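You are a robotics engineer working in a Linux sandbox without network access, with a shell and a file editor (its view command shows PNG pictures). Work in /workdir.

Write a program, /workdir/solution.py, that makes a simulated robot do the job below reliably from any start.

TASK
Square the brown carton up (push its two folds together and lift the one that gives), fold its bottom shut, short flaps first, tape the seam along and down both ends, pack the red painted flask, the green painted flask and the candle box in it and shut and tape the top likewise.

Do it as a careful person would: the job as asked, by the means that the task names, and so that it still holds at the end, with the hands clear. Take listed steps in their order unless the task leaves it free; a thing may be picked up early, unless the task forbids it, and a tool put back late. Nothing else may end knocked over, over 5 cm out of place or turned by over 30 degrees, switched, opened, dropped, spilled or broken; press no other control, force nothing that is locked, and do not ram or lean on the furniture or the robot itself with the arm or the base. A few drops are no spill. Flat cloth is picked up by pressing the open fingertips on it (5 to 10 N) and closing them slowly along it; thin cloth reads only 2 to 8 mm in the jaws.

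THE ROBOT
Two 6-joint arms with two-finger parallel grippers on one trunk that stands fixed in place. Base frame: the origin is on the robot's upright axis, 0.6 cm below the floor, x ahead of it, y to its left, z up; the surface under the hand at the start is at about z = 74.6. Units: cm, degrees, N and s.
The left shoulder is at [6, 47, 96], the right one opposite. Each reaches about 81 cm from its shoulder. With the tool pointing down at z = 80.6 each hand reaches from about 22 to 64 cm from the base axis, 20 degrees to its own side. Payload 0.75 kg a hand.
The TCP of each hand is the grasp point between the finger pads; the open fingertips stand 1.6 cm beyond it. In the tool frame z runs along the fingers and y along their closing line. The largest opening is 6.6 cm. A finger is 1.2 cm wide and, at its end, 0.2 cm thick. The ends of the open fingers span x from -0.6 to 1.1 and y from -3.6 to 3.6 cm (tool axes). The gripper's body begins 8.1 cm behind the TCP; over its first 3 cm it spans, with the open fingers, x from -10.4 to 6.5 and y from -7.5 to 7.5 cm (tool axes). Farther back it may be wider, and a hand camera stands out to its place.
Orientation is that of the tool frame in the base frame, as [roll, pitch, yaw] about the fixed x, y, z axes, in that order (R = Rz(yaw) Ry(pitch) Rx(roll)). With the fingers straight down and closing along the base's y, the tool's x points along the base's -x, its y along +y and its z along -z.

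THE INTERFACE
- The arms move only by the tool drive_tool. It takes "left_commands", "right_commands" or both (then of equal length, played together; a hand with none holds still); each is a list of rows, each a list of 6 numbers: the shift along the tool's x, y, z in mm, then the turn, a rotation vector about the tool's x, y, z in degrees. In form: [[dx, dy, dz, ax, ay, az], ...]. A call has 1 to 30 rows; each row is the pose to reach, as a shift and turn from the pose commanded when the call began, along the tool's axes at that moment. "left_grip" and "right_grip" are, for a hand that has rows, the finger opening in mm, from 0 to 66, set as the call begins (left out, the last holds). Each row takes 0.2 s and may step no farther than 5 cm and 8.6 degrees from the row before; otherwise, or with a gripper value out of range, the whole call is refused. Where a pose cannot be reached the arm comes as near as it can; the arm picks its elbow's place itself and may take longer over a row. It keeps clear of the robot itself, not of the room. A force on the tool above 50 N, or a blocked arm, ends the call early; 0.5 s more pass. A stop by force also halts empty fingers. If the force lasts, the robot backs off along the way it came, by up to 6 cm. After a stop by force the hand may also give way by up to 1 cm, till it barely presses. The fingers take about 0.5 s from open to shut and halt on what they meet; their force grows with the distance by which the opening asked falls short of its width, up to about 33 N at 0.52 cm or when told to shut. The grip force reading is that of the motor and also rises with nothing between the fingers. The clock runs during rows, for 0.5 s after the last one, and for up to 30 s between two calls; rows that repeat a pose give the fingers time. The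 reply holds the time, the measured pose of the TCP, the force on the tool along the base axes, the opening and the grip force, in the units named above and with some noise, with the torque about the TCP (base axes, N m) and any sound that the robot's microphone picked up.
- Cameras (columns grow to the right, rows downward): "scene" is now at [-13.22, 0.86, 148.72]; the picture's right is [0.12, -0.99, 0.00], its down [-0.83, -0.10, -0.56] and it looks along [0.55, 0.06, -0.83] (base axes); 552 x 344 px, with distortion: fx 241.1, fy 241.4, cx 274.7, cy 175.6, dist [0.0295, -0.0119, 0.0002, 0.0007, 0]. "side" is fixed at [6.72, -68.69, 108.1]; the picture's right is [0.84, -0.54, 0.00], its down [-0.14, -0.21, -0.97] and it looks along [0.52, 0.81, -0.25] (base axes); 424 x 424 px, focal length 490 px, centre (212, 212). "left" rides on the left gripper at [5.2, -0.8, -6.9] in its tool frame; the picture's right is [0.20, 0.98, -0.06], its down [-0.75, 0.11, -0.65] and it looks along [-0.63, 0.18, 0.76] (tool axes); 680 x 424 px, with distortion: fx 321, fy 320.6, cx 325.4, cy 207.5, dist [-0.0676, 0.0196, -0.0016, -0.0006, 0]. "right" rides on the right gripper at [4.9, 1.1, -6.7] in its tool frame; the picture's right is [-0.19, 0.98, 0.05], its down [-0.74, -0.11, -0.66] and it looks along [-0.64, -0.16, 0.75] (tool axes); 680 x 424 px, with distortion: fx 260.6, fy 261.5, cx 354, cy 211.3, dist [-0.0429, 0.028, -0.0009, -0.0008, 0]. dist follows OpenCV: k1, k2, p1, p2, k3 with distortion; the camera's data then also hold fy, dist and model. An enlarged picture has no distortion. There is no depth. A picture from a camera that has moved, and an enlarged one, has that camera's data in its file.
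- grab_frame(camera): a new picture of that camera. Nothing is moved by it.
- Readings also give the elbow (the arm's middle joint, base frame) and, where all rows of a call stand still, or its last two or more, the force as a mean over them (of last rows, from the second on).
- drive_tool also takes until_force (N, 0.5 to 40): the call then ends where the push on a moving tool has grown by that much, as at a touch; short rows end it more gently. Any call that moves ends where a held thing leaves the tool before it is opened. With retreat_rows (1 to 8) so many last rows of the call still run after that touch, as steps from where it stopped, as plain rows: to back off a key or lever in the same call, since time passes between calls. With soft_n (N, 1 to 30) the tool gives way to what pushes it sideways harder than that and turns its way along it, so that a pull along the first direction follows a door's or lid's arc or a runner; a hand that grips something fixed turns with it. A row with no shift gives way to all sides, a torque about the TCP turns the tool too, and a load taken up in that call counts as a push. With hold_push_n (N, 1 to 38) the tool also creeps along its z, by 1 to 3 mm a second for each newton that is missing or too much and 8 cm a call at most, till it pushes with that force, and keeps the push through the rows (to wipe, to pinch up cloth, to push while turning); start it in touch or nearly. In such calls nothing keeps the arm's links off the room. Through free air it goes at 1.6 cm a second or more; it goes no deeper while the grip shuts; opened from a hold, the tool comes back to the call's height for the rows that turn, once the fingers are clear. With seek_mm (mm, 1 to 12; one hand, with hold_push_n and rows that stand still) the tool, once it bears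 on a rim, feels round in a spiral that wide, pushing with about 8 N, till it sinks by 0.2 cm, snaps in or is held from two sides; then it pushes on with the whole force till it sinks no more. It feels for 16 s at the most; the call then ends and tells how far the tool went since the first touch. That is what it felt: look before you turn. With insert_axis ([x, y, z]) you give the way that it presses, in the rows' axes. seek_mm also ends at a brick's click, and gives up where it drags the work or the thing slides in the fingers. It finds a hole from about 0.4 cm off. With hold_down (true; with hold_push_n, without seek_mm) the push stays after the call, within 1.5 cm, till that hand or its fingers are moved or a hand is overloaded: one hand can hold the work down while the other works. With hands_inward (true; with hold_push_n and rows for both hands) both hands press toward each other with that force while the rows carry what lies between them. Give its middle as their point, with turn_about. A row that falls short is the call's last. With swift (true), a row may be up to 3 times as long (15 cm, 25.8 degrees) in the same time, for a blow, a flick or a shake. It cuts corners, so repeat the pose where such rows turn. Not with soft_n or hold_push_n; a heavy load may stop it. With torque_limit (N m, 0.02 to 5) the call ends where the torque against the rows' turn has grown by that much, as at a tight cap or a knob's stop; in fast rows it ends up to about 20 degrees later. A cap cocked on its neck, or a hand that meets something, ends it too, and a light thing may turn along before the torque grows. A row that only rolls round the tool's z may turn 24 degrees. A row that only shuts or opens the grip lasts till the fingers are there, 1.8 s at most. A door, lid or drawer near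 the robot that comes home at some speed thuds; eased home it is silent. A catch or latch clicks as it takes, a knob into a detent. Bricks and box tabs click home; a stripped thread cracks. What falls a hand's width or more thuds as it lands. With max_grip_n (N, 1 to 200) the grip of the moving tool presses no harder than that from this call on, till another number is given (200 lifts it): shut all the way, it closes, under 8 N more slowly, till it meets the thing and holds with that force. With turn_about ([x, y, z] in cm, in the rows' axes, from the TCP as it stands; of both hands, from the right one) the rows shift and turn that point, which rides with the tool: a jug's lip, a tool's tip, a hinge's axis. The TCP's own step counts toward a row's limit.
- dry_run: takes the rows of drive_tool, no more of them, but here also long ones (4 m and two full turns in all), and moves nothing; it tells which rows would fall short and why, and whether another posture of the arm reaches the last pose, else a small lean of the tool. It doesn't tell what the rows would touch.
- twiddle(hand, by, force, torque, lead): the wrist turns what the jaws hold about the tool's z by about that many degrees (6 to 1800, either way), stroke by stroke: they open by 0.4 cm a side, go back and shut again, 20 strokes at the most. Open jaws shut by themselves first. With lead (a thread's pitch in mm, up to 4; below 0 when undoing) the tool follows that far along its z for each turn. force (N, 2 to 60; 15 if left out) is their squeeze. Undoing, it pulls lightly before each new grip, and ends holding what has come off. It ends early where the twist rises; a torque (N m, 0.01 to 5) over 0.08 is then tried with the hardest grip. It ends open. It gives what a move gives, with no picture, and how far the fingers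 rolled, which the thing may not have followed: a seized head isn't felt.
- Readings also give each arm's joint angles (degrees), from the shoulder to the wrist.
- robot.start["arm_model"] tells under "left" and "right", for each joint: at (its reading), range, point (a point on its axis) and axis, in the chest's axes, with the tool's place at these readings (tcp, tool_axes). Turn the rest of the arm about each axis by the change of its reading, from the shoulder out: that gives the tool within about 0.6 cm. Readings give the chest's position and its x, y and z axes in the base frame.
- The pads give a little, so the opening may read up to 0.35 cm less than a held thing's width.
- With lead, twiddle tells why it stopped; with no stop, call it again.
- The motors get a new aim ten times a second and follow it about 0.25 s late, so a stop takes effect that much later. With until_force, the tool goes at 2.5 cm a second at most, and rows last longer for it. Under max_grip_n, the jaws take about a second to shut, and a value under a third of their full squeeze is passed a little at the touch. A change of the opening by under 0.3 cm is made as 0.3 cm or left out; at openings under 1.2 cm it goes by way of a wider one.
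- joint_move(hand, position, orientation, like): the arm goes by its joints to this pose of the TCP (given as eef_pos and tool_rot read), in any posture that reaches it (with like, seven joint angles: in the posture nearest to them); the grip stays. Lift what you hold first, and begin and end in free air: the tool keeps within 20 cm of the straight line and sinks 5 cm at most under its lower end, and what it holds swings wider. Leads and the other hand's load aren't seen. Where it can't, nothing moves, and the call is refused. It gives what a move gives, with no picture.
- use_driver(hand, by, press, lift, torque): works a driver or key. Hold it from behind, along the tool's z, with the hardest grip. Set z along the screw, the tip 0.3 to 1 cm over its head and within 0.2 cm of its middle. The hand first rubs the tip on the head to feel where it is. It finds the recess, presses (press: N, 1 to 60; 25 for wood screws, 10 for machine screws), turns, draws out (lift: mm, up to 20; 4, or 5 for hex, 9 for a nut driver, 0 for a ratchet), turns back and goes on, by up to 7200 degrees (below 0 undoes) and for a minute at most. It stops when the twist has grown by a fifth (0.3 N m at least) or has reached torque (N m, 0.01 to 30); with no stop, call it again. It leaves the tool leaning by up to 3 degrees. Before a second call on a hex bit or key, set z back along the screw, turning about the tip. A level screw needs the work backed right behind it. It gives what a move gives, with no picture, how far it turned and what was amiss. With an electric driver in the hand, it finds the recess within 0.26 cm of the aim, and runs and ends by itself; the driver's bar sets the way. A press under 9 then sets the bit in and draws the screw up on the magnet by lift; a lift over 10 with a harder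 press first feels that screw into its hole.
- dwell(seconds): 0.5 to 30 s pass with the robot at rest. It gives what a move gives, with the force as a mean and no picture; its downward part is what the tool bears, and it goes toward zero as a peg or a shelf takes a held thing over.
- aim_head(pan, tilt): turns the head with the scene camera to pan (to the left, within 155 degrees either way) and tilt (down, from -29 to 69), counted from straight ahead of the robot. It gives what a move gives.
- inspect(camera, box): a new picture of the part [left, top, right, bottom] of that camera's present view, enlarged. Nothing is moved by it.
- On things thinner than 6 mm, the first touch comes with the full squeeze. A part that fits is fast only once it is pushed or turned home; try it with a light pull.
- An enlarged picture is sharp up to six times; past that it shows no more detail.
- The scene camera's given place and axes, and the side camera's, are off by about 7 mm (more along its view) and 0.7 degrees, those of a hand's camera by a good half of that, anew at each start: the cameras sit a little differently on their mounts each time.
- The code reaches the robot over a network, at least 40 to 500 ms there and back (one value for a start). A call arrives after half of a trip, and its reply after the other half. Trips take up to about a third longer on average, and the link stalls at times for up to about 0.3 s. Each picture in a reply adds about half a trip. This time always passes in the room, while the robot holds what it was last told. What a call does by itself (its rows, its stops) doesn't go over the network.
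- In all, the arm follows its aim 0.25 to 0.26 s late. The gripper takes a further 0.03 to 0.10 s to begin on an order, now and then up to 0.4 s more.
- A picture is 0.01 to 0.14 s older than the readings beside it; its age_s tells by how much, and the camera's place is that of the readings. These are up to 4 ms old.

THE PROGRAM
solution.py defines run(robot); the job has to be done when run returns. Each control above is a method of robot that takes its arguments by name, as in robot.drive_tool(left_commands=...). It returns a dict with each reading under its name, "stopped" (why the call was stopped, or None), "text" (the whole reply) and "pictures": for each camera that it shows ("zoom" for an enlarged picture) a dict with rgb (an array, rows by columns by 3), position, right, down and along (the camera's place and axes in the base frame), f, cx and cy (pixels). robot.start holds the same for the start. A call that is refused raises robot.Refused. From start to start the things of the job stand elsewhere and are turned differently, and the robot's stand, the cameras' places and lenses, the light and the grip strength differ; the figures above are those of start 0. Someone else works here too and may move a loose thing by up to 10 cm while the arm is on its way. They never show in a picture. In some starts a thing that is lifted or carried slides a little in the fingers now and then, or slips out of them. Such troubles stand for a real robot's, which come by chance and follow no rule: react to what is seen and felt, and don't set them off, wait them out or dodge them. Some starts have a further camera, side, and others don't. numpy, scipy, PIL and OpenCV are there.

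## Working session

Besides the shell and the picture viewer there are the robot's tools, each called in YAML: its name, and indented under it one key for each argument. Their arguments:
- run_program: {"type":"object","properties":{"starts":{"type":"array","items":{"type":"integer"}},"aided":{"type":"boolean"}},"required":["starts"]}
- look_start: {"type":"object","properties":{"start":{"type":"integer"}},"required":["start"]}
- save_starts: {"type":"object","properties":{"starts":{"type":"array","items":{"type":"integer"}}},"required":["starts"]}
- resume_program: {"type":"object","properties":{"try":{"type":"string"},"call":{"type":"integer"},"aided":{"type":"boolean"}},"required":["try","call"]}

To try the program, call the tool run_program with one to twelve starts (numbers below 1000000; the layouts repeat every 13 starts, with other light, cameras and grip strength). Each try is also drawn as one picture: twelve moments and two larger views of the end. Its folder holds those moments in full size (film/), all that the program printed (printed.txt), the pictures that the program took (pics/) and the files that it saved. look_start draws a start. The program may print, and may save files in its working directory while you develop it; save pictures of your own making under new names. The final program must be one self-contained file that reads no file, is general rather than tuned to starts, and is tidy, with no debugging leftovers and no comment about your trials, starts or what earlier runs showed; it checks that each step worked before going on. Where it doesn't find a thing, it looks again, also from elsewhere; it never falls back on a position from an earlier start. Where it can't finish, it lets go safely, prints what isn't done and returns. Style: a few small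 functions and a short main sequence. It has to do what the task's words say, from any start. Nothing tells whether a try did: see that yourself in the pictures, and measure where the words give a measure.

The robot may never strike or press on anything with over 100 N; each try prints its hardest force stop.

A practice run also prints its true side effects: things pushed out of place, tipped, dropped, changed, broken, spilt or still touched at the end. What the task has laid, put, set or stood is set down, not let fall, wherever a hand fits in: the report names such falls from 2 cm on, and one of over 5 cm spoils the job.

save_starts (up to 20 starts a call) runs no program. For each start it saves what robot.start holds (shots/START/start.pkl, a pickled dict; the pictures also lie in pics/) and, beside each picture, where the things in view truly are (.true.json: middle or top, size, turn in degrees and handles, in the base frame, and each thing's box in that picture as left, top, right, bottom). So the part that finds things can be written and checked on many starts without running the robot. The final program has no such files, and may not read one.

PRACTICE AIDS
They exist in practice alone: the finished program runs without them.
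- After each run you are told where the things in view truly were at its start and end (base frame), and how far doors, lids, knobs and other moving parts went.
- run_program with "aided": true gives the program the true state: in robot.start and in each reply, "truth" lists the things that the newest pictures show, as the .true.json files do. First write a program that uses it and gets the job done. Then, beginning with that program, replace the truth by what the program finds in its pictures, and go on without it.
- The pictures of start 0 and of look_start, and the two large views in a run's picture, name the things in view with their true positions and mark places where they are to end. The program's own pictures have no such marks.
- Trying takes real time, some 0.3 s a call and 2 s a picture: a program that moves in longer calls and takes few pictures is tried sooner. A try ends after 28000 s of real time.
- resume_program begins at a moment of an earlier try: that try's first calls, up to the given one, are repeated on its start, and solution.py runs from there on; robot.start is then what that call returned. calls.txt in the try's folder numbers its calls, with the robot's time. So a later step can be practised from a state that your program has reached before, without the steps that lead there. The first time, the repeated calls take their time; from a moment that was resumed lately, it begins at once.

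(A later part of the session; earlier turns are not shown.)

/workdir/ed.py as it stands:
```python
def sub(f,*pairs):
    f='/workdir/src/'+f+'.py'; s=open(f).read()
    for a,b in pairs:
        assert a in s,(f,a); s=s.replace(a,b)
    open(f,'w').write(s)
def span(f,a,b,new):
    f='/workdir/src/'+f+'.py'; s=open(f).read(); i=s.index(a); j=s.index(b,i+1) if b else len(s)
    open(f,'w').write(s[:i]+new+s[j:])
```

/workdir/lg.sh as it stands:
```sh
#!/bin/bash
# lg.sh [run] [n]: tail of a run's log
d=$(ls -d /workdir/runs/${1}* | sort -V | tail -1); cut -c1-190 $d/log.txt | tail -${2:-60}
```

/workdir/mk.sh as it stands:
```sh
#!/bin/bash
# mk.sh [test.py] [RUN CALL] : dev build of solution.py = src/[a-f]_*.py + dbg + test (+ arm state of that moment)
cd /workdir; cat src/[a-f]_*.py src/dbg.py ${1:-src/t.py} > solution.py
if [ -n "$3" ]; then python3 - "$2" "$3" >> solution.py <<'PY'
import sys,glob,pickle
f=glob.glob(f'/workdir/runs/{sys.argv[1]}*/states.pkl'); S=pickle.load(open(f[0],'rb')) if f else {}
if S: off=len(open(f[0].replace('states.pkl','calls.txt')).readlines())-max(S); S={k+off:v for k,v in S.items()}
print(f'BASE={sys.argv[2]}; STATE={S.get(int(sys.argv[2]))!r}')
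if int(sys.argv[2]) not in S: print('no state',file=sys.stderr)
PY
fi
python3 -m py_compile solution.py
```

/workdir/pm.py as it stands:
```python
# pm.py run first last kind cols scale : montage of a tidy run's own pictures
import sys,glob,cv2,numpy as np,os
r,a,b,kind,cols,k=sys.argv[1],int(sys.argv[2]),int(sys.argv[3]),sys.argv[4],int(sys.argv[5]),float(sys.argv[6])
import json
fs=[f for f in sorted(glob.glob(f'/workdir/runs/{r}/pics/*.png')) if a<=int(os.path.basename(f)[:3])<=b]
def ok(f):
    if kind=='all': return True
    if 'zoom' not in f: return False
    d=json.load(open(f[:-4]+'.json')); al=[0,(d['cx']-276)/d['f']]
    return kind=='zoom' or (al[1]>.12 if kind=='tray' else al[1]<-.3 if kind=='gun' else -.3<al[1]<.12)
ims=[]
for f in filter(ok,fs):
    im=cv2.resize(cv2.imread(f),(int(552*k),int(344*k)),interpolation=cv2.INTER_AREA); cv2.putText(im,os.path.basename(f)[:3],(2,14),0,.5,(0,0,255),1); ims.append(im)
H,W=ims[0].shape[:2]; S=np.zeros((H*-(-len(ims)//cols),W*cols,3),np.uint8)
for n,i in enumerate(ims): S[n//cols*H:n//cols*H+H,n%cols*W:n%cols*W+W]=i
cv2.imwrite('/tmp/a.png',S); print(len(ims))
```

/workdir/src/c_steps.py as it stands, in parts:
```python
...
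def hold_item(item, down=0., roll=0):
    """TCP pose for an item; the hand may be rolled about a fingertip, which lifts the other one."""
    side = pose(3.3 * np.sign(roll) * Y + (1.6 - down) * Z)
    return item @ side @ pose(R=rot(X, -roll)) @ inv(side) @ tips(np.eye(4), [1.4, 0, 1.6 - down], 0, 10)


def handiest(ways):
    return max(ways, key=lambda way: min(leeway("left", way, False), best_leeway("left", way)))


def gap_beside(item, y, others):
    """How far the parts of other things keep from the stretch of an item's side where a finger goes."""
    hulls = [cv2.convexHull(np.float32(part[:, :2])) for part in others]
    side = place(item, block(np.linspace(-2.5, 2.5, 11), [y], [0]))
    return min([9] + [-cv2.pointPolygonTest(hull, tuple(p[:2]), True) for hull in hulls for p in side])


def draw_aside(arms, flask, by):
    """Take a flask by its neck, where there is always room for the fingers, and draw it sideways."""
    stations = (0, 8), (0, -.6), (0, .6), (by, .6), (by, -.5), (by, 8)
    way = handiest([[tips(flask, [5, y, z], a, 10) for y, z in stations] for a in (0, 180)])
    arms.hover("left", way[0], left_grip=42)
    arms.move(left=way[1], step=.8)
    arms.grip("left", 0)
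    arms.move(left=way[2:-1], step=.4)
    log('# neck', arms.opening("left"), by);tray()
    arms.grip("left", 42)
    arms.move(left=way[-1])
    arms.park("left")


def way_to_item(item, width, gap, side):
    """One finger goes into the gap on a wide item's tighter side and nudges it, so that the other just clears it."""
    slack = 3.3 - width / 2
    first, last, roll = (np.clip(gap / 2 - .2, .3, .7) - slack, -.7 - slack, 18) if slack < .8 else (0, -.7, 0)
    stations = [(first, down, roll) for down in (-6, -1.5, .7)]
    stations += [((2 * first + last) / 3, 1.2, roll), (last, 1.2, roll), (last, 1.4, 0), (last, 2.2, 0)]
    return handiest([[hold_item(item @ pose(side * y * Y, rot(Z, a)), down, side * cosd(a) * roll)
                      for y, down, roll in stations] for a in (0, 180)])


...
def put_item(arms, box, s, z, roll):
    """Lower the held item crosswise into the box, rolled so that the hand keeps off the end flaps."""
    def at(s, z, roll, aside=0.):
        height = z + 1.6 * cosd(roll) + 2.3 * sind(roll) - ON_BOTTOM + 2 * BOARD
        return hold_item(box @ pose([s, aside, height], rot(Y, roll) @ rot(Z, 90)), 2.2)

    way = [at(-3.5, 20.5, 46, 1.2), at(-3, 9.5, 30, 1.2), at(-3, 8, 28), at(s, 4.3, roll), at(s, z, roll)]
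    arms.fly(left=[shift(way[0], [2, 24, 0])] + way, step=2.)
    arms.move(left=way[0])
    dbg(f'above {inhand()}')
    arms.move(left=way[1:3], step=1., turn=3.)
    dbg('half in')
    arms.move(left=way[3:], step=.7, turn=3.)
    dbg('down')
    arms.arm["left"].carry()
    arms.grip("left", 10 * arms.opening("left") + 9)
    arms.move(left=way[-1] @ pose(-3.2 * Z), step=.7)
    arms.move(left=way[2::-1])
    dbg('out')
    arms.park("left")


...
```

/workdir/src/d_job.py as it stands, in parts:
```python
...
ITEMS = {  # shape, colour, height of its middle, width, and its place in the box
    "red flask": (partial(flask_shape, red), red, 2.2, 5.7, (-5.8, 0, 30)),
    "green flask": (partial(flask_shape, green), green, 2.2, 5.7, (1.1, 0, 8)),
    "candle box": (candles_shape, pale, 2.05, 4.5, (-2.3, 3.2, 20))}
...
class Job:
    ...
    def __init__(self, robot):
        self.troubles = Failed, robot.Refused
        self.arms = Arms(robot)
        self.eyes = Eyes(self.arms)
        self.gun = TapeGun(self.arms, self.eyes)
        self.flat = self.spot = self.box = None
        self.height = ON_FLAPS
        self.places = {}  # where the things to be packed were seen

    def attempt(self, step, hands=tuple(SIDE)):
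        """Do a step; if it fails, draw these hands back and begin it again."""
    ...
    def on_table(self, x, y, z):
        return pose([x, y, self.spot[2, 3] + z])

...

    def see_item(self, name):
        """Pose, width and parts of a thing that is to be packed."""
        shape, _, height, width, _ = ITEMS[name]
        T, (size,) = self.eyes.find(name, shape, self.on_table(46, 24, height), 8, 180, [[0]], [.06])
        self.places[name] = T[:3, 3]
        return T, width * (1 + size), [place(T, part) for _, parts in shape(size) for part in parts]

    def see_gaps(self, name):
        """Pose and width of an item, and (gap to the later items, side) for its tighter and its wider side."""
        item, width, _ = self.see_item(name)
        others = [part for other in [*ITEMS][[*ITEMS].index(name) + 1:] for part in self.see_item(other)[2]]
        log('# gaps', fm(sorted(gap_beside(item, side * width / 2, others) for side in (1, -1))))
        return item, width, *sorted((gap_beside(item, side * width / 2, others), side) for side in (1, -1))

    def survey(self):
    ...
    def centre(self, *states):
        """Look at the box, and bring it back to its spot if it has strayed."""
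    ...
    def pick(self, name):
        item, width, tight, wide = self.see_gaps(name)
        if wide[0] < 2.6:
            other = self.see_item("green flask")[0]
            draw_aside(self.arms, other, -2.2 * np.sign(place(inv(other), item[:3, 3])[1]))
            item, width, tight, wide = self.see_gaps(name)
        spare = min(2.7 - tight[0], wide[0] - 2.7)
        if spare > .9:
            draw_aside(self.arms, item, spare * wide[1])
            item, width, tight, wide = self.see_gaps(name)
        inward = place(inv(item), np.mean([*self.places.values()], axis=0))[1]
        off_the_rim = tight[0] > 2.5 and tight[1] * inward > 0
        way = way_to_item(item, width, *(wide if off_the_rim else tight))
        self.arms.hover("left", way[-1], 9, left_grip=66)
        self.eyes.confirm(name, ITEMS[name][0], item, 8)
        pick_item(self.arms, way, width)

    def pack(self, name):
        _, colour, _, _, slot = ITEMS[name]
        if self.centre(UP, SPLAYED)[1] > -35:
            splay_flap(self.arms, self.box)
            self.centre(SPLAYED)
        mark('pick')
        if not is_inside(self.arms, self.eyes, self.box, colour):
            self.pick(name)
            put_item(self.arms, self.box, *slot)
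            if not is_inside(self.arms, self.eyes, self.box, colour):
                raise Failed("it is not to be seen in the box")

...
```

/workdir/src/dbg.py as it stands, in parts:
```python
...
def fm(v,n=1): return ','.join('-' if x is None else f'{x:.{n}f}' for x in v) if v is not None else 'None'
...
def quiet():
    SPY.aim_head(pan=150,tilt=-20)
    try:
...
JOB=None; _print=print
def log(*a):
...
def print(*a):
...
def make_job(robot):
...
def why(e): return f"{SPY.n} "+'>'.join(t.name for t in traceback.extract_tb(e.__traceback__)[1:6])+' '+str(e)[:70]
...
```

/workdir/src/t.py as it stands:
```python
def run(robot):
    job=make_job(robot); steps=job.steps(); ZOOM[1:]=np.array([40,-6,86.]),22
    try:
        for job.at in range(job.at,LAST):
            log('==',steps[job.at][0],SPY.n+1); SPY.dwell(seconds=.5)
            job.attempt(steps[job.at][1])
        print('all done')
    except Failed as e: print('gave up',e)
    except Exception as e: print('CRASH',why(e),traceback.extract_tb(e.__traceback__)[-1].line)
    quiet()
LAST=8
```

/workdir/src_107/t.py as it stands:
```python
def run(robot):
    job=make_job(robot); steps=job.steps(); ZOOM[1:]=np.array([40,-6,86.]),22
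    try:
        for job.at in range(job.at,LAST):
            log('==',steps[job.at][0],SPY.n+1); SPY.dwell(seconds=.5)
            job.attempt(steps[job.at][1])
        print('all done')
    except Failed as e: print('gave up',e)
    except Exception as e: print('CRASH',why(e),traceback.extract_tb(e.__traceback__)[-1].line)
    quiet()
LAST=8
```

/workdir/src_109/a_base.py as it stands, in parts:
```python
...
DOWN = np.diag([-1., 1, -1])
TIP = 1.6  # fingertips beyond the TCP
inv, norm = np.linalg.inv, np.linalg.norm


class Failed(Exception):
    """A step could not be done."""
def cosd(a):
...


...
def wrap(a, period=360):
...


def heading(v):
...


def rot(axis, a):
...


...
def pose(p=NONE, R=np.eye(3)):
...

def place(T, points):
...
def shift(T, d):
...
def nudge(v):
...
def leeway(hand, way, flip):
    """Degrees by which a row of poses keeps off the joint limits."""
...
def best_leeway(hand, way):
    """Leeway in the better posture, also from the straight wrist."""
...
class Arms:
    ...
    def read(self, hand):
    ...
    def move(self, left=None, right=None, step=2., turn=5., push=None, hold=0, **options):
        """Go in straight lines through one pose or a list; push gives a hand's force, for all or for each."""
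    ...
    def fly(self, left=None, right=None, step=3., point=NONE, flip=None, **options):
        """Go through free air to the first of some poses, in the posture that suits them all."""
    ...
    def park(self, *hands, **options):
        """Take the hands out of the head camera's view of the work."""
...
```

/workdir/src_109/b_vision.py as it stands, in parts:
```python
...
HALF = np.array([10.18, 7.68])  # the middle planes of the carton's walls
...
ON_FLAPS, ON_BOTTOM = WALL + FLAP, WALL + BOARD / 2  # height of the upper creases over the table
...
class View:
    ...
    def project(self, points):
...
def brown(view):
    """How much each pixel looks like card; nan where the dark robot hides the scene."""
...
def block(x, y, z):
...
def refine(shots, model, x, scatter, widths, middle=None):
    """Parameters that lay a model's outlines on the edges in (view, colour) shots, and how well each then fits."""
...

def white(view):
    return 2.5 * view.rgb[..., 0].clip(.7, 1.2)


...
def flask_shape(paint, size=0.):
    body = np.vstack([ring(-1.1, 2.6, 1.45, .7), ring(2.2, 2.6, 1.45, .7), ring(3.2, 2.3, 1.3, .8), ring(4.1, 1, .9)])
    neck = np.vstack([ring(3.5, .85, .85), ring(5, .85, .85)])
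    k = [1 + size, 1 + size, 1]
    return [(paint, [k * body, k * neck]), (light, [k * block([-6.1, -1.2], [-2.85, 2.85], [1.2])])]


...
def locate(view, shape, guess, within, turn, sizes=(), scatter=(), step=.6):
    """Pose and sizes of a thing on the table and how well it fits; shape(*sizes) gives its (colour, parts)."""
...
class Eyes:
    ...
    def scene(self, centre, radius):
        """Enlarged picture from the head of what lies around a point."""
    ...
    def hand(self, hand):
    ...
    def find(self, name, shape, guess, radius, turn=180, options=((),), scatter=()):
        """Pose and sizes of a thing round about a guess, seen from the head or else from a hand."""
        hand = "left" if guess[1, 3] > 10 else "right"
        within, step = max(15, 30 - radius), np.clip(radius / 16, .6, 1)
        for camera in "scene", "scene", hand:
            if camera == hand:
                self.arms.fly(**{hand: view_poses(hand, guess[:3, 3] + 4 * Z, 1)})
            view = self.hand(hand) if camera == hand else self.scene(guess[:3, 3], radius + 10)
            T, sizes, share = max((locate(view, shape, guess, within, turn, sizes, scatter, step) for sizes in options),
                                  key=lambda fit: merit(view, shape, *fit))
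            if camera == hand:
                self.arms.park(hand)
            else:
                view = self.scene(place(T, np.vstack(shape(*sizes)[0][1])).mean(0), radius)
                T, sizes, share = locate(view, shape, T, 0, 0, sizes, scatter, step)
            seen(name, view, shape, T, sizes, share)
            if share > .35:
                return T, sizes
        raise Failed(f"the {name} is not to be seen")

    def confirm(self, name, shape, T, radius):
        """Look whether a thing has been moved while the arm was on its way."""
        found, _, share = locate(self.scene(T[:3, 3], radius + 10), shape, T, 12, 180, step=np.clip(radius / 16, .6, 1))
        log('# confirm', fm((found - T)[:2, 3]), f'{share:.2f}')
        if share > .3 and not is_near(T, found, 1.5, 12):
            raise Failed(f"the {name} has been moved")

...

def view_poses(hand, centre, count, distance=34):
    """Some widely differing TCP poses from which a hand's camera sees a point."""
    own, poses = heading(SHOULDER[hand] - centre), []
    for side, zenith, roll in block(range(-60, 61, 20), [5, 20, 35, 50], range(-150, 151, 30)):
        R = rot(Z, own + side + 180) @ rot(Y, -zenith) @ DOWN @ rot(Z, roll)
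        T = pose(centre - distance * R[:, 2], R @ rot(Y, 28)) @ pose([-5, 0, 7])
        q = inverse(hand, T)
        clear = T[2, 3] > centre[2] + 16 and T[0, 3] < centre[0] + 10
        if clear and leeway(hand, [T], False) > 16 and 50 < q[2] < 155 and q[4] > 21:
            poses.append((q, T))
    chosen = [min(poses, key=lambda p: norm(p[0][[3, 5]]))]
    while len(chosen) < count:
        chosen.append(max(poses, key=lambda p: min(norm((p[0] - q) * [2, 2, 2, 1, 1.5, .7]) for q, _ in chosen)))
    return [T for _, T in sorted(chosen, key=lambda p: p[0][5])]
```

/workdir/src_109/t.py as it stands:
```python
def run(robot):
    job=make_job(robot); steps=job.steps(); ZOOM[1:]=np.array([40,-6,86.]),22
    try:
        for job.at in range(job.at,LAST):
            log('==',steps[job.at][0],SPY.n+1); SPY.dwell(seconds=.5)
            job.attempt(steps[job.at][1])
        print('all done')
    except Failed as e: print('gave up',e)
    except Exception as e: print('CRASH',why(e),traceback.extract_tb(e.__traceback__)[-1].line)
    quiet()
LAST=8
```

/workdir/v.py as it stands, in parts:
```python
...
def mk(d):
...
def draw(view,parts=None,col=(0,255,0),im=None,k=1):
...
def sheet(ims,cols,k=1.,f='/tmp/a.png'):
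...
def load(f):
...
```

resume_program:
  try: "113_start117"
  call: 266
  aided: true

```text
start 117: the program ran to its end; ended at 867 s after 108 calls; force stops 0; side effects: gift candles was dropped, not set down; gift green was dropped, not set down; picture: runs/120_start117/film.png
truly, at the start (base frame, cm): brown carton middle [48.3, -3.1, 74.8], turned -82.0 degrees; red painted flask middle [40.6, 32.4, 76.7], turned 63.0 degrees; brown carton inside top [44.4, -3.6, 82.4], turned -82.0 degrees; green painted flask middle [48.3, 29.0, 76.7], turned 78.0 degrees; candle box middle [54.5, 25.6, 76.5], turned 77.0 degrees; order tray middle [47.8, 27.6, 75.4], turned -113.0 degrees; brown carton left bottom flap middle [40.1, -1.6, 75.4], turned to 0.0 degrees (shut 90.0, open 0.0); brown carton front bottom flap middle [40.0, -4.2, 74.8], turned to 0.0 degrees (shut 90.0, open 0.0); brown carton back bottom flap middle [42.0, -19.0, 75.7], turned to 0.0 degrees (shut 90.0, open 0.0); brown carton left wall middle [48.0, -0.6, 75.4], turned to 2.0 degrees (shut 90.0, open 0.0); brown carton right bottom flap middle [42.8, -21.5, 75.0], turned to -0.0 degrees (shut 90.0, open 0.0); brown carton back wall middle [50.3, -17.9, 75.7], turned to 178.0 degrees (shut 90.0, open 0.0); brown carton right wall middle [50.7, -20.4, 75.0], turned to 2.0 degrees (shut 90.0, open 0.0); brown carton left top flap middle [55.9, 0.5, 75.4], turned to 0.0 degrees (shut 90.0, open 0.0); brown carton front top flap middle [56.6, -1.9, 74.8], turned to 0.0 degrees (shut 90.0, open 0.0)
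truly, at the end (base frame, cm): 
truly, parts that move: brown carton left bottom flap turns from 90 (shut) to 0 (open) degrees: 0 at the start, 0 to 95.3 on the way, 89.8 at the end; brown carton front bottom flap turns from 90 (shut) to 0 (open) degrees: 0 at the start, -1.4 to 90.6 on the way, 90.2 at the end; brown carton back bottom flap turns from 90 (shut) to 0 (open) degrees: 0 at the start, -10.6 to 90.3 on the way, 90.2 at the end; brown carton left wall turns from 90 (shut) to 0 (open) degrees: 2 at the start, 2 to 135 on the way, 89.3 at the end; brown carton right bottom flap turns from 90 (shut) to 0 (open) degrees: -0 at the start, -0.1 to 109.6 on the way, 89.8 at the end; brown carton back wall turns from 90 (shut) to 0 (open) degrees: 178 at the start, 45 to 178 on the way, 90.7 at the end; brown carton right wall turns from 90 (shut) to 0 (open) degrees: 2 at the start, 2 to 135 on the way, 89.3 at the end; brown carton left top flap turns from 90 (shut) to 0 (open) degrees: 0 at the start, 0 to 0 on the way, 0 at the end
```

```bash
cd /workdir && cat > dev/it.py <<'EOF'
exec(open('/workdir/v.py').read())
def items(pat='*'):
    for f in sorted(glob.glob(f'/workdir/runs/{pat}/i0*.pkl')):
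        D=pickle.load(open(f,'rb')); D['f']=f[14:]
        D['V']={k:mk(dict(v,rgb=np.float32(v['rgb']))) for k,v in D['V'].items()}
        yield D
EOF
python3 - <<'EOF'
exec(open('/workdir/dev/it.py').read())
ims=[]
for D in items():
    print(D['f'],D['t']['name'],D['t']['centre'],D['t']['tilt'],round(D['t']['centre'][2]-D['table'],1))
    ims+=[draw(D['V']['wide']),cv2.resize(draw(D['V']['hand']),(552,344))]
sheet(ims,4,.62)
EOF
```

```text
118_start117/i0324.pkl green painted flask [50.2, 17.1, 77.8] 14 3.2
119_start115/i0330.pkl red painted flask [50.5, 22.3, 76.7] 165 2.7
119_start115/i0359.pkl green painted flask [51.0, 16.0, 76.7] 90 2.7
119_start115/i0384.pkl candle box [58.6, 26.5, 76.3] 90 2.3
120_start117/i0299.pkl red painted flask [40.4, 20.1, 77.8] 15 3.2
120_start117/i0344.pkl green painted flask [52.2, 13.7, 77.3] 10 2.7
120_start117/i0370.pkl candle box [46.3, 12.9, 99.1] 47 24.5
```

View /tmp/a.png

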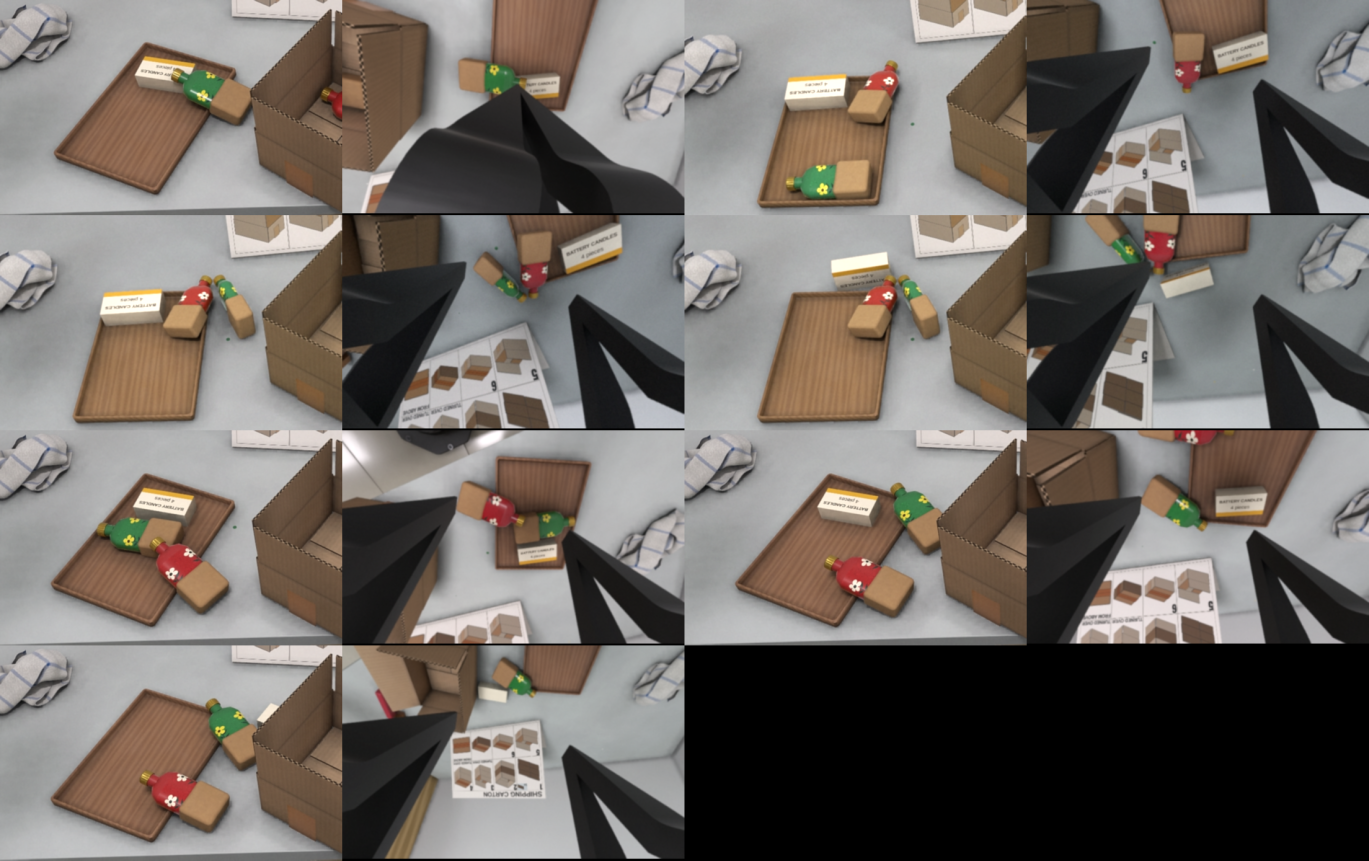

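```bash
cd /workdir && cat > dev/it2.py <<'EOF'
exec(open('/workdir/dev/it.py').read())
def light(view):
    return 1.5 * (np.log(view.rgb[..., 1] + .1) + brown(view))
ims=[]
for D in items(sys.argv[1]):
    t=D['t']
    if 30<t['tilt']<150: continue
    shape,_,h,_,_=ITEMS[D['name']]; V=D['V']
    T,s,sh0=locate(V['wide'],shape,pose([46,24,D['table']+h]),22,180,[0],[.06],.6)
    T,s,sh1=locate(V['near'],shape,T,0,0,s,[.06],.6)
    size=t['size'][0]/(12.25 if 'flask' in D['name'] else 9)-1
    S=shape(size); shots=[(v,c(v)) for v in (V['near'],V['hand']) for c,_ in S]
    def model(x): return [[place(T@nudge(x),p) for p in parts] for _,parts in S]*2
    x,share=refine(shots,model,np.zeros(6),np.array([2,2,2,15,15,15]),(24,16,12,8,5,3))
    F=T@nudge(x)
    print(D['f'],f'{sh0:.2f} {sh1:.2f} size {s[0]:.2f}/{size:.2f} flat',fm(T[:3,3]-t['centre']),f'{wrap(heading(T[:3,0])-t["yaw"]):.0f} | 3d',fm(F[:3,3]-t['centre']),f'{wrap(heading(F[:3,0])-t["yaw"]):.0f} rot',fm(x[3:5],0),'true',t['tilt'],fm(share,2))
    for k in 'near','hand':
        im=None
        for c,parts in S: im=draw(V[k],[place(F,p) for p in parts],(255,255,0),im,1 if k=='near' else 2)
        if k=='hand': u,v=np.int32(2*V[k].project(F[:3,3])); im=im[max(v-172,0):v+172,max(u-200,0):u+200]
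        else: im=im[:,76:476]
        ims.append(im)
sheet(ims,4,.8)
EOF
python3 dev/it2.py '*'
```

```text
118_start117/i0324.pkl 0.58 0.28 size 0.08/0.09 flat 0.8,1.4,-1.0 -9 | 3d -0.8,0.7,0.7 -10 rot 3,1 true 14 0.38,0.52,0.29,0.54
119_start115/i0330.pkl 0.26 0.21 size 0.01/0.00 flat 0.8,0.2,-0.5 5 | 3d 0.3,0.4,0.2 0 rot -16,0 true 165 0.35,0.49,0.36,0.89
120_start117/i0299.pkl 0.19 0.16 size 0.07/0.09 flat -0.1,0.3,-1.0 -3 | 3d -0.8,0.3,0.3 -2 rot -8,-15 true 15 0.33,0.55,0.54,0.73
120_start117/i0344.pkl 0.28 0.31 size -0.04/0.09 flat 0.9,1.5,-0.5 -5 | 3d 2.6,1.6,-2.1 -5 rot -15,6 true 10 0.33,0.31,0.15,0.20
```

View /tmp/a.png

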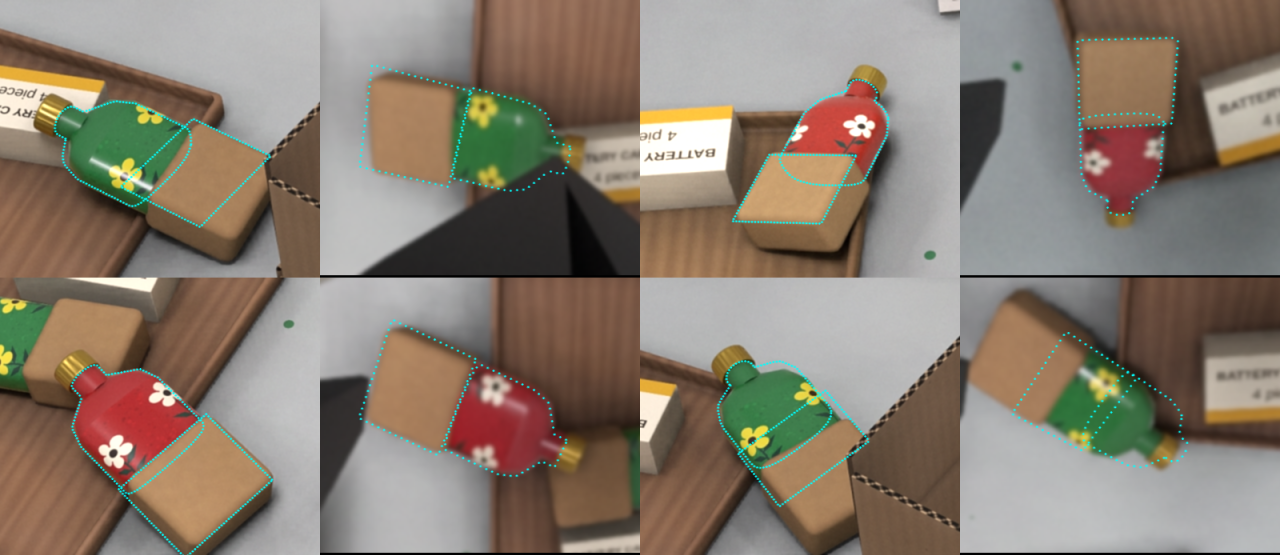

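```bash
cd /workdir && python3 - <<'EOF'
s=open('dev/it2.py').read()
s=s.replace("for _,parts in S]*2","for _,parts in shape(x[6])]*2")
s=s.replace("    x,share=refine(shots,model,np.zeros(6),np.array([2,2,2,15,15,15]),(24,16,12,8,5,3))","""    t0=time.time(); sc=np.array([2,2,1,15,15,15,.05]); ray=place(inv(T),V['near'].pose[:3,3]); ray/=ray[2]
    fits=[refine(shots,model,np.r_[.7*ray,r,.03],sc,(24,14,8,5,3),0*sc) for r in block([-14,0,14],[-14,0,14],[-7,7])]
    x,share=max(fits,key=lambda f:f[1].sum()); print('  ',fm(sorted(f[1].mean() for f in fits)[::-1],2),round(time.time()-t0),round(x[6],2)); S=shape(x[6])""")
s=s.replace("    T,s,sh1=locate(V['near'],shape,T,0,0,s,[.06],.6)\n","    sh1=locate(V['near'],shape,T,0,0,s,[.06],.6)[2]\n")
open('dev/it2.py','w').write(s)
EOF
python3 dev/it2.py '*'
```

```text
   0.66,0.65,0.65,0.64,0.63,0.62,0.61,0.61,0.61,0.60,0.60,0.59,0.58,0.57,0.55,0.54,0.54,0.46 3 0.02
118_start117/i0324.pkl 0.58 0.28 size 0.05/0.09 flat 0.8,1.4,-1.0 -9 | 3d -1.0,0.5,0.9 -1 rot -4,-13 true 14 0.41,0.61,0.73,0.88
   0.54,0.54,0.54,0.53,0.53,0.53,0.53,0.53,0.53,0.53,0.52,0.48,0.43,0.43,0.43,0.28,0.28,0.27 3 -0.0
119_start115/i0330.pkl 0.26 0.21 size 0.01/0.00 flat 0.7,0.3,-0.5 4 | 3d 0.2,0.4,0.2 0 rot -15,-0 true 165 0.42,0.52,0.42,0.78
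   0.57,0.56,0.56,0.56,0.54,0.54,0.54,0.53,0.53,0.53,0.53,0.52,0.52,0.52,0.51,0.51,0.48,0.44 3 0.09
120_start117/i0299.pkl 0.19 0.16 size 0.05/0.09 flat -0.3,0.4,-1.0 -1 | 3d -0.8,0.3,0.3 -2 rot -9,-14 true 15 0.45,0.56,0.54,0.73
   0.38,0.37,0.35,0.34,0.34,0.33,0.32,0.31,0.31,0.30,0.29,0.29,0.27,0.26,0.26,0.26,0.25,0.23 3 0.04
120_start117/i0344.pkl 0.28 0.31 size -0.02/0.09 flat 0.9,1.4,-0.5 -4 | 3d 0.7,1.0,-0.7 -2 rot -2,-4 true 10 0.31,0.30,0.22,0.69
```

```bash
cd /workdir && python3 - <<'EOF'
exec(open('/workdir/ed.py').read())
sub('b_vision',
('''def white(view):''','''def tan(view):
    return light(view) + 1.5 * brown(view)


def white(view):'''),
('(light, [k * block([-6.1','(tan, [k * block([-6.1'),
('''    def confirm(self''','''    def find_askew(self, name, shape, guess, size):
        """Pose of a thing that may have fallen and lean on something, seen by the left hand from several sides."""
        T = locate(self.scene(guess[:3, 3], 18), partial(shape, size), guess, 22, 180)[0]
        views, shape = [], shape(size)
        for where in view_poses("left", T[:3, 3], 4, 31):
            self.arms.fly(left=where, left_grip=66)
            views.append(self.hand("left"))
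        self.arms.park("left")
        shots = [(view, colour(view)) for view in views for colour, _ in shape]
        scatter = np.array([2, 2, 1, 15, 15, 15])

        def model(x):
            return [[place(T @ nudge(x), part) for part in parts] for _, parts in shape] * len(views)

        x, share = max((refine(shots, model, np.r_[z * Z, lean, 0], scatter, (20, 12, 8, 5, 3), 0 * scatter)
                        for *lean, z in block([-14, 0, 14], [-14, 0, 14], [0, 1])), key=lambda fit: fit[1].sum())
        seen_all(name, views, shape, T, x, share, size)
        if share.mean() < .35:
            raise Failed(f"the {name} is not to be seen")
        return T @ nudge(x)

    def confirm(self'''))
span('b_vision','def light(view)','def white(view)','''def tan(view):
    return 1.5 * (np.log(view.rgb[..., 1] + .1) + brown(view))


''')
sub('c_steps',('''    arms.fly(left=[shift(way[0], [2, 24, 0])] + way, step=2.)
    arms.move(left=way[0])
''','''    arms.fly(left=[shift(at(-3.5, 20.5, 0), [-2, 28, 0])] + way, step=2.)
    arms.move(left=[shift(at(-3.5, 20.5, 22), [0, 14, 0]), way[0]])
'''))
sub('d_job',
('''        self.places = {}  # where the things to be packed were seen
''','''        self.places, self.sizes, self.lifted = {}, dict.fromkeys(ITEMS, 0.), set()  # of the things to be packed
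'''))
span('d_job','    def see_item','    def see_gaps','''    def see_item(self, name):
        """Pose, width and parts of a thing that is to be packed."""
        shape, _, height, width, _ = ITEMS[name]
        guess, T = self.on_table(46, 24, height), None
        if name not in self.lifted:
            with suppress(Failed):
                T, (self.sizes[name],) = self.eyes.find(name, shape, guess, 8, 180, [[0]], [.06])
        size = self.sizes[name]
        if T is None:
            T = self.eyes.find_askew(name, shape, guess, size)
        self.places[name] = T[:3, 3]
        return T, width * (1 + size), [place(T, part) for _, parts in shape(size) for part in parts]

''')
sub('d_job',('''            self.pick(name)
''','''            self.pick(name)
            self.lifted.add(name)
'''))
EOF
cat >> src/dbg.py <<'EOF'
def seen_all(name,views,shape,T,x,share,size):
    t=[v for k,v in SPY.truth.items() if k.startswith(name[:3]) and 'gun' not in k][0]; F=T@nudge(x)
    pickle.dump(dict(V={i:dict(vars(v),rgb=np.float16(v.rgb)) for i,v in enumerate(views)},t=t,name=name,T=T,size=size,table=JOB.spot[2,3]),open(f'j{SPY.n:04d}.pkl','wb'))
    log(f'# askew {name} [{SPY.n}] flat',fm(T[:3,3]-t['centre']),'3d',fm(F[:3,3]-t['centre']),f'{wrap(heading(F[:3,0])-t["yaw"]):.0f} rot',fm(x[3:5],0),'true',t['tilt'],fm(share,1))
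EOF
cat > src/t5.py <<'EOF'
def run(robot):
    job=make_job(robot); job.lifted=set(NAMES); job.sizes.update({n:SIZE for n in ITEMS if 'flask' in n})
    try:
        for name in NAMES: job.attempt(partial(job.pack,name))
    except Exception as e: print('END',why(e))
    quiet()
NAMES=['red flask','green flask']; SIZE=.09
EOF
./mk.sh src/t5.py 120_start117 344
```

```text
(no output)
```

resume_program:
  try: "120_start117"
  call: 344
  aided: true

```text
start 117: the program ran to its end; ended at 1031 s after 91 calls; force stops 0; side effects: gift green was dropped, not set down; picture: runs/121_start117/film.png
truly, at the start (base frame, cm): brown carton middle [48.3, -3.1, 74.8], turned -82.0 degrees; red painted flask middle [40.6, 32.4, 76.7], turned 63.0 degrees; brown carton inside top [44.4, -3.6, 82.4], turned -82.0 degrees; green painted flask middle [48.3, 29.0, 76.7], turned 78.0 degrees; candle box middle [54.5, 25.6, 76.5], turned 77.0 degrees; order tray middle [47.8, 27.6, 75.4], turned -113.0 degrees; brown carton left bottom flap middle [40.1, -1.6, 75.4], turned to 0.0 degrees (shut 90.0, open 0.0); brown carton front bottom flap middle [40.0, -4.2, 74.8], turned to 0.0 degrees (shut 90.0, open 0.0); brown carton back bottom flap middle [42.0, -19.0, 75.7], turned to 0.0 degrees (shut 90.0, open 0.0); brown carton left wall middle [48.0, -0.6, 75.4], turned to 2.0 degrees (shut 90.0, open 0.0); brown carton right bottom flap middle [42.8, -21.5, 75.0], turned to -0.0 degrees (shut 90.0, open 0.0); brown carton back wall middle [50.3, -17.9, 75.7], turned to 178.0 degrees (shut 90.0, open 0.0); brown carton right wall middle [50.7, -20.4, 75.0], turned to 2.0 degrees (shut 90.0, open 0.0); brown carton left top flap middle [55.9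, 0.5, 75.4], turned to 0.0 degrees (shut 90.0, open 0.0); brown carton front top flap middle [56.6, -1.9, 74.8], turned to 0.0 degrees (shut 90.0, open 0.0)
truly, at the end (base frame, cm): brown carton middle [39.9, 2.2, 79.3], turned -121.0 degrees; red painted flask middle [39.9, 22.7, 77.7], turned 64.0 degrees; green painted flask middle [52.2, 13.9, 77.3], turned 38.0 degrees; candle box middle [55.2, 25.7, 76.5], turned 74.0 degrees; brown carton left top flap middle [38.3, 14.3, 87.3], turned to 8.0 degrees (shut 90.0, open 0.0); brown carton back top flap middle [24.1, 11.5, 86.3], turned to -51.5 degrees (shut 90.0, open 0.0); brown carton left wall middle [38.5, 14.8, 79.3], turned to 89.3 degrees (shut 90.0, open 0.0); order tray middle [48.5, 28.0, 75.4], turned -116.0 degrees; brown carton back wall middle [26.6, 10.0, 79.3], turned to 90.7 degrees (shut 90.0, open 0.0); brown carton front top flap middle [39.8, 2.2, 87.7], turned to 0.8 degrees (shut 90.0, open 0.0); brown carton left bottom flap middle [36.6, 11.5, 75.1], turned to 89.7 degrees (shut 90.0, open 0.0)
truly, parts that move: brown carton left bottom flap turns from 90 (shut) to 0 (open) degrees: 0 at the start, 0 to 89.8 on the way, 89.7 at the end; brown carton front bottom flap turns from 90 (shut) to 0 (open) degrees: 0 at the start, 0 to 90.2 on the way, 90 at the end; brown carton back bottom flap turns from 90 (shut) to 0 (open) degrees: 0 at the start, 0 to 90.2 on the way, 90 at the end; brown carton left wall turns from 90 (shut) to 0 (open) degrees: 2 at the start, 2 to 89.3 on the way, 89.3 at the end; brown carton right bottom flap turns from 90 (shut) to 0 (open) degrees: -0 at the start, -0 to 89.8 on the way, 89.7 at the end; brown carton back wall turns from 90 (shut) to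 0 (open) degrees: 178 at the start, 90.7 to 178 on the way, 90.7 at the end; brown carton right wall turns from 90 (shut) to 0 (open) degrees: 2 at the start, 2 to 89.3 on the way, 89.3 at the end; brown carton left top flap turns from 90 (shut) to 0 (open) degrees: 0 at the start, -1 to 21.6 on the way, 8 at the end
FAILED 383 pack>pick>pick_item a finger has landed on something
FAILED 398 pack>centre>drag_box>take_flap the fingers missed the flap
FAILED 411 pack>centre>drag_box>take_flap the fingers missed the flap
FAILED 424 pack>centre>drag_box>take_flap the fingers missed the flap
END 432 attempt the fingers missed the flap
```

```bash
cd /workdir && ./lg.sh 121 200 | grep -v -E "^(half in|down|out|# inside|# box|# area|== pick)" | cut -c1-150
```

```text
  items red 15.4,-18.2,-6.5 9 11; gre 0.6,-20.0,-6.6 -18 10; can 5.1,-31.1,-7.4 21 0;
# askew red flask [365] flat -0.3,0.2,-0.6 3d -0.8,0.2,-0.1 -0 rot 2,-10 true 11 0.7,0.9,0.7,1.0,0.8,0.7,0.6,0.8
# askew green flask [375] flat 1.3,1.4,-0.5 3d -0.6,0.6,-0.1 -1 rot 2,-9 true 10 0.6,0.6,0.5,0.6,0.6,0.6,0.5,0.6
# candle box [377] 53.8,25.8,76.7 77 (0.01) s0.99
# gaps 6.4,9.0
# confirm -0.7,4.3 0.24
  tray 383 c 55.2,25.7,76.5 74 t0; g 52.2,13.9,77.3 38 t10; o 48.5,28.0,75.4 -116 t0; r 39.8,22.7,77.7 64 t14; miss 0.9,-2.8,4.2
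FAILED 383 pack>pick>pick_item a finger has landed on something
failed [385] C 39.8,3.2,79.3 -118.0 90 W89 b90,90,90,90 t22,0,1,-52 l0.9,-2.8,4.2 r-0.1,0.1,-0.0  
FAILED 398 pack>centre>drag_box>take_flap the fingers missed the flap
failed [399] C 39.6,2.3,79.3 -119.0 90 t8,0,1,-52 l0.0,-0.2,-0.1 r-0.0,-0.2,0.2 
FAILED 411 pack>centre>drag_box>take_flap the fingers missed the flap
failed [412] C 39.7,2.2,79.3 -120.0 90 l0.1,-0.2,-0.1 r-0.0,-0.1,-0.1 
FAILED 424 pack>centre>drag_box>take_flap the fingers missed the flap
failed [425] C 39.9,2.2,79.3 -121.0 90 l0.1,-0.3,-0.1 r-0.1,0.0,0.0 
END 432 attempt the fingers missed the flap
```

```bash
cd /workdir && python3 pm.py 121_start117 0 999 all 6 .42 >/dev/null; python3 - <<'EOF'
import cv2
im=cv2.imread('/tmp/a.png'); cv2.imwrite('/tmp/a.png',im[:144*4])
EOF
```

```text
(no output)
```

View /tmp/a.png

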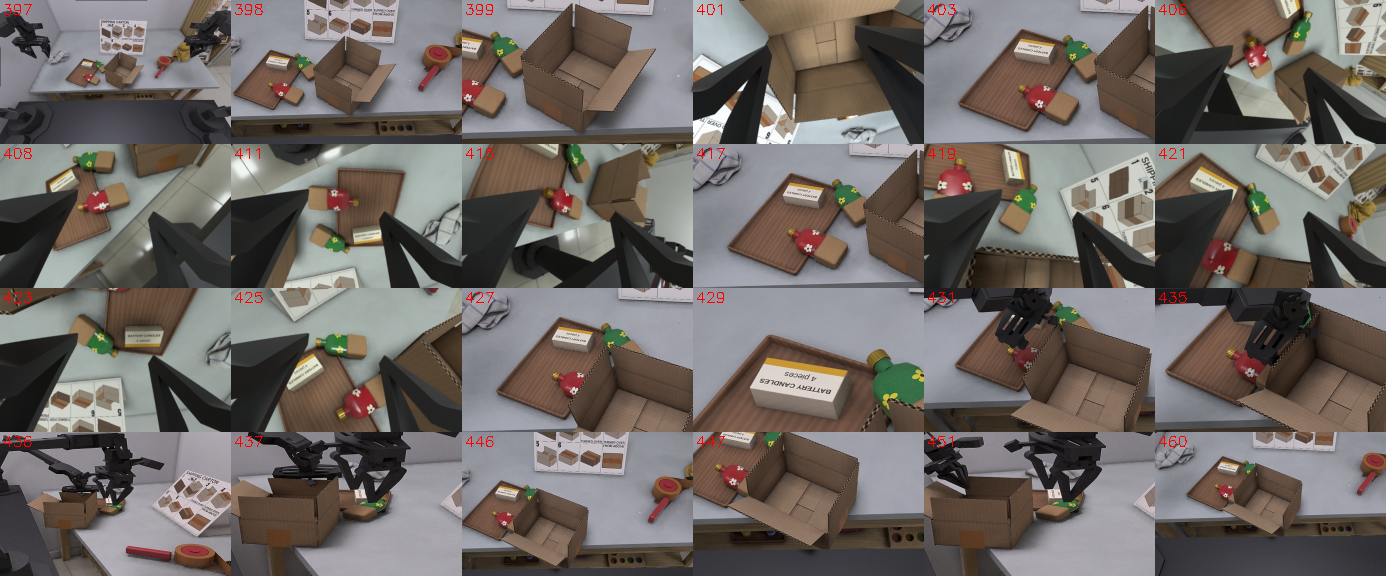

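```bash
cd /workdir && python3 - <<'EOF'
exec(open('/workdir/ed.py').read())
sub('a_base',('''TIP = 1.6  # fingertips beyond the TCP
''','''TIP = 1.6  # fingertips beyond the TCP
HAND = [(0, 3.6, TIP), (0, -3.6, TIP), (0, 7.5, -8), (0, -7.5, -8), (6.5, 0, -7), (-12, 0, -8)]  # its outmost points
'''))
sub('b_vision',
('view_poses("left", T[:3, 3], 4, 31)','view_poses("left", T[:3, 3], 4, ON_FLAPS + 1)'),
('view_poses(hand, guess[:3, 3] + 4 * Z, 1)','view_poses(hand, guess[:3, 3] + 4 * Z, 1, 14)'),
('''def view_poses(hand, centre, count, distance=34):
    """Some widely differing TCP poses from which a hand's camera sees a point."""''','''def view_poses(hand, centre, count, height=0.):
    """Some widely differing TCP poses from which a hand's camera sees a point, all of the hand a height above it."""'''),
('centre - distance * R','centre - 34 * R'),
('''        clear = T[2, 3] > centre[2] + 16 and T[0, 3] < centre[0] + 10
''','''        clear = T[2, 3] > centre[2] + 16 and T[0, 3] < centre[0] + 10 and min((place(T, HAND) - centre) @ Z) > height
'''))
span('c_steps','def handiest','def gap_beside','''def handiest(box, ways):
    """The way for the left hand that keeps best off its joint limits and off the box."""
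    def room(T):
        return (abs(place(inv(box) @ T, HAND))[:, :2] - HALF).max(1).min()

    return max(ways, key=lambda way: min(leeway("left", way, False), best_leeway("left", way), 20 + 2 * room(way[-1])))


''')
sub('c_steps',('def draw_aside(arms, flask, by)','def draw_aside(arms, box, flask, by)'),('way = handiest([[','way = handiest(box, [['),
('def way_to_item(item,','def way_to_item(box, item,'),
('''    return handiest([[hold_item(item @ pose(side * y * Y, rot(Z, a)), down, side * cosd(a) * roll)
                      for''','''    return handiest(box, [[hold_item(item @ pose(side * y * Y, rot(Z, a)), down, side * cosd(a) * roll)
                           for'''))
sub('d_job',('draw_aside(self.arms, ','draw_aside(self.arms, self.box, '),('way_to_item(item','way_to_item(self.box, item'))
exec(open('/workdir/v.py').read())
for x in 25,35,45,55,65:
    print(x,[ (lambda f:f)(len({T.tobytes() for T in view_poses('left',np.array([x,y,76.]),4,ON_FLAPS+1)}) if not (x==65 and y<10) and not (x==25 and y>40) else -1) for y in (5,15,25,35,45)])
EOF
./mk.sh src/t5.py 120_start117 344
```

```text
25 [4, 4, 4, 4, -1]
35 [4, 4, 4, 4, 4]
45 [4, 4, 4, 4, 4]
55 [4, 4, 4, 4, 4]
65 [-1, 4, 4, 4, 4]
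```

resume_program:
  try: "120_start117"
  call: 344
  aided: true

```text
start 117: the program ran to its end; ended at 1268 s after 189 calls; force stops 0; side effects: gift green was dropped, not set down; picture: runs/122_start117/film.png
truly, at the start (base frame, cm): brown carton middle [48.3, -3.1, 74.8], turned -82.0 degrees; red painted flask middle [40.6, 32.4, 76.7], turned 63.0 degrees; brown carton inside top [44.4, -3.6, 82.4], turned -82.0 degrees; green painted flask middle [48.3, 29.0, 76.7], turned 78.0 degrees; candle box middle [54.5, 25.6, 76.5], turned 77.0 degrees; order tray middle [47.8, 27.6, 75.4], turned -113.0 degrees; brown carton left bottom flap middle [40.1, -1.6, 75.4], turned to 0.0 degrees (shut 90.0, open 0.0); brown carton front bottom flap middle [40.0, -4.2, 74.8], turned to 0.0 degrees (shut 90.0, open 0.0); brown carton back bottom flap middle [42.0, -19.0, 75.7], turned to 0.0 degrees (shut 90.0, open 0.0); brown carton left wall middle [48.0, -0.6, 75.4], turned to 2.0 degrees (shut 90.0, open 0.0); brown carton right bottom flap middle [42.8, -21.5, 75.0], turned to -0.0 degrees (shut 90.0, open 0.0); brown carton back wall middle [50.3, -17.9, 75.7], turned to 178.0 degrees (shut 90.0, open 0.0); brown carton right wall middle [50.7, -20.4, 75.0], turned to 2.0 degrees (shut 90.0, open 0.0); brown carton left top flap middle [55.9, 0.5, 75.4], turned to 0.0 degrees (shut 90.0, open 0.0); brown carton front top flap middle [56.6, -1.9, 74.8], turned to 0.0 degrees (shut 90.0, open 0.0)
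truly, at the end (base frame, cm): brown carton middle [46.5, 2.9, 79.3], turned -35.0 degrees; red painted flask middle [47.8, -6.9, 76.9], turned -123.0 degrees; green painted flask middle [52.1, 13.7, 77.3], turned 38.0 degrees; candle box middle [54.6, 25.5, 76.5], turned 77.0 degrees; order tray middle [47.8, 27.5, 75.4], turned -113.0 degrees; brown carton left top flap middle [33.8, 2.4, 87.3], turned to 0.0 degrees (shut 90.0, open 0.0); brown carton front top flap middle [46.5, 3.0, 87.7], turned to -0.8 degrees (shut 90.0, open 0.0)
truly, parts that move: brown carton left bottom flap turns from 90 (shut) to 0 (open) degrees: 0 at the start, 0 to 89.8 on the way, 89.8 at the end; brown carton front bottom flap turns from 90 (shut) to 0 (open) degrees: 0 at the start, 0 to 90.2 on the way, 90.1 at the end; brown carton back bottom flap turns from 90 (shut) to 0 (open) degrees: 0 at the start, 0 to 90.2 on the way, 90.1 at the end; brown carton left wall turns from 90 (shut) to 0 (open) degrees: 2 at the start, 2 to 89.3 on the way, 89.3 at the end; brown carton right bottom flap turns from 90 (shut) to 0 (open) degrees: -0 at the start, -0 to 89.8 on the way, 89.8 at the end; brown carton back wall turns from 90 (shut) to 0 (open) degrees: 178 at the start, 90.7 to 178 on the way, 90.7 at the end; brown carton right wall turns from 90 (shut) to 0 (open) degrees: 2 at the start, 2 to 89.3 on the way, 89.3 at the end; brown carton left top flap turns from 90 (shut) to 0 (open) degrees: 0 at the start, 0 to 0 on the way, 0 at the end
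FAILED 429 pack>pick>pick_item>move>drive the place is out of reach
FAILED 460 pack>pick>pick_item>move>drive the place is out of reach
FAILED 491 pack>pick>pick_item>move>drive the place is out of reach
FAILED 521 pack>pick>pick_item>move>drive the place is out of reach
END 530 attempt the place is out of reach
```

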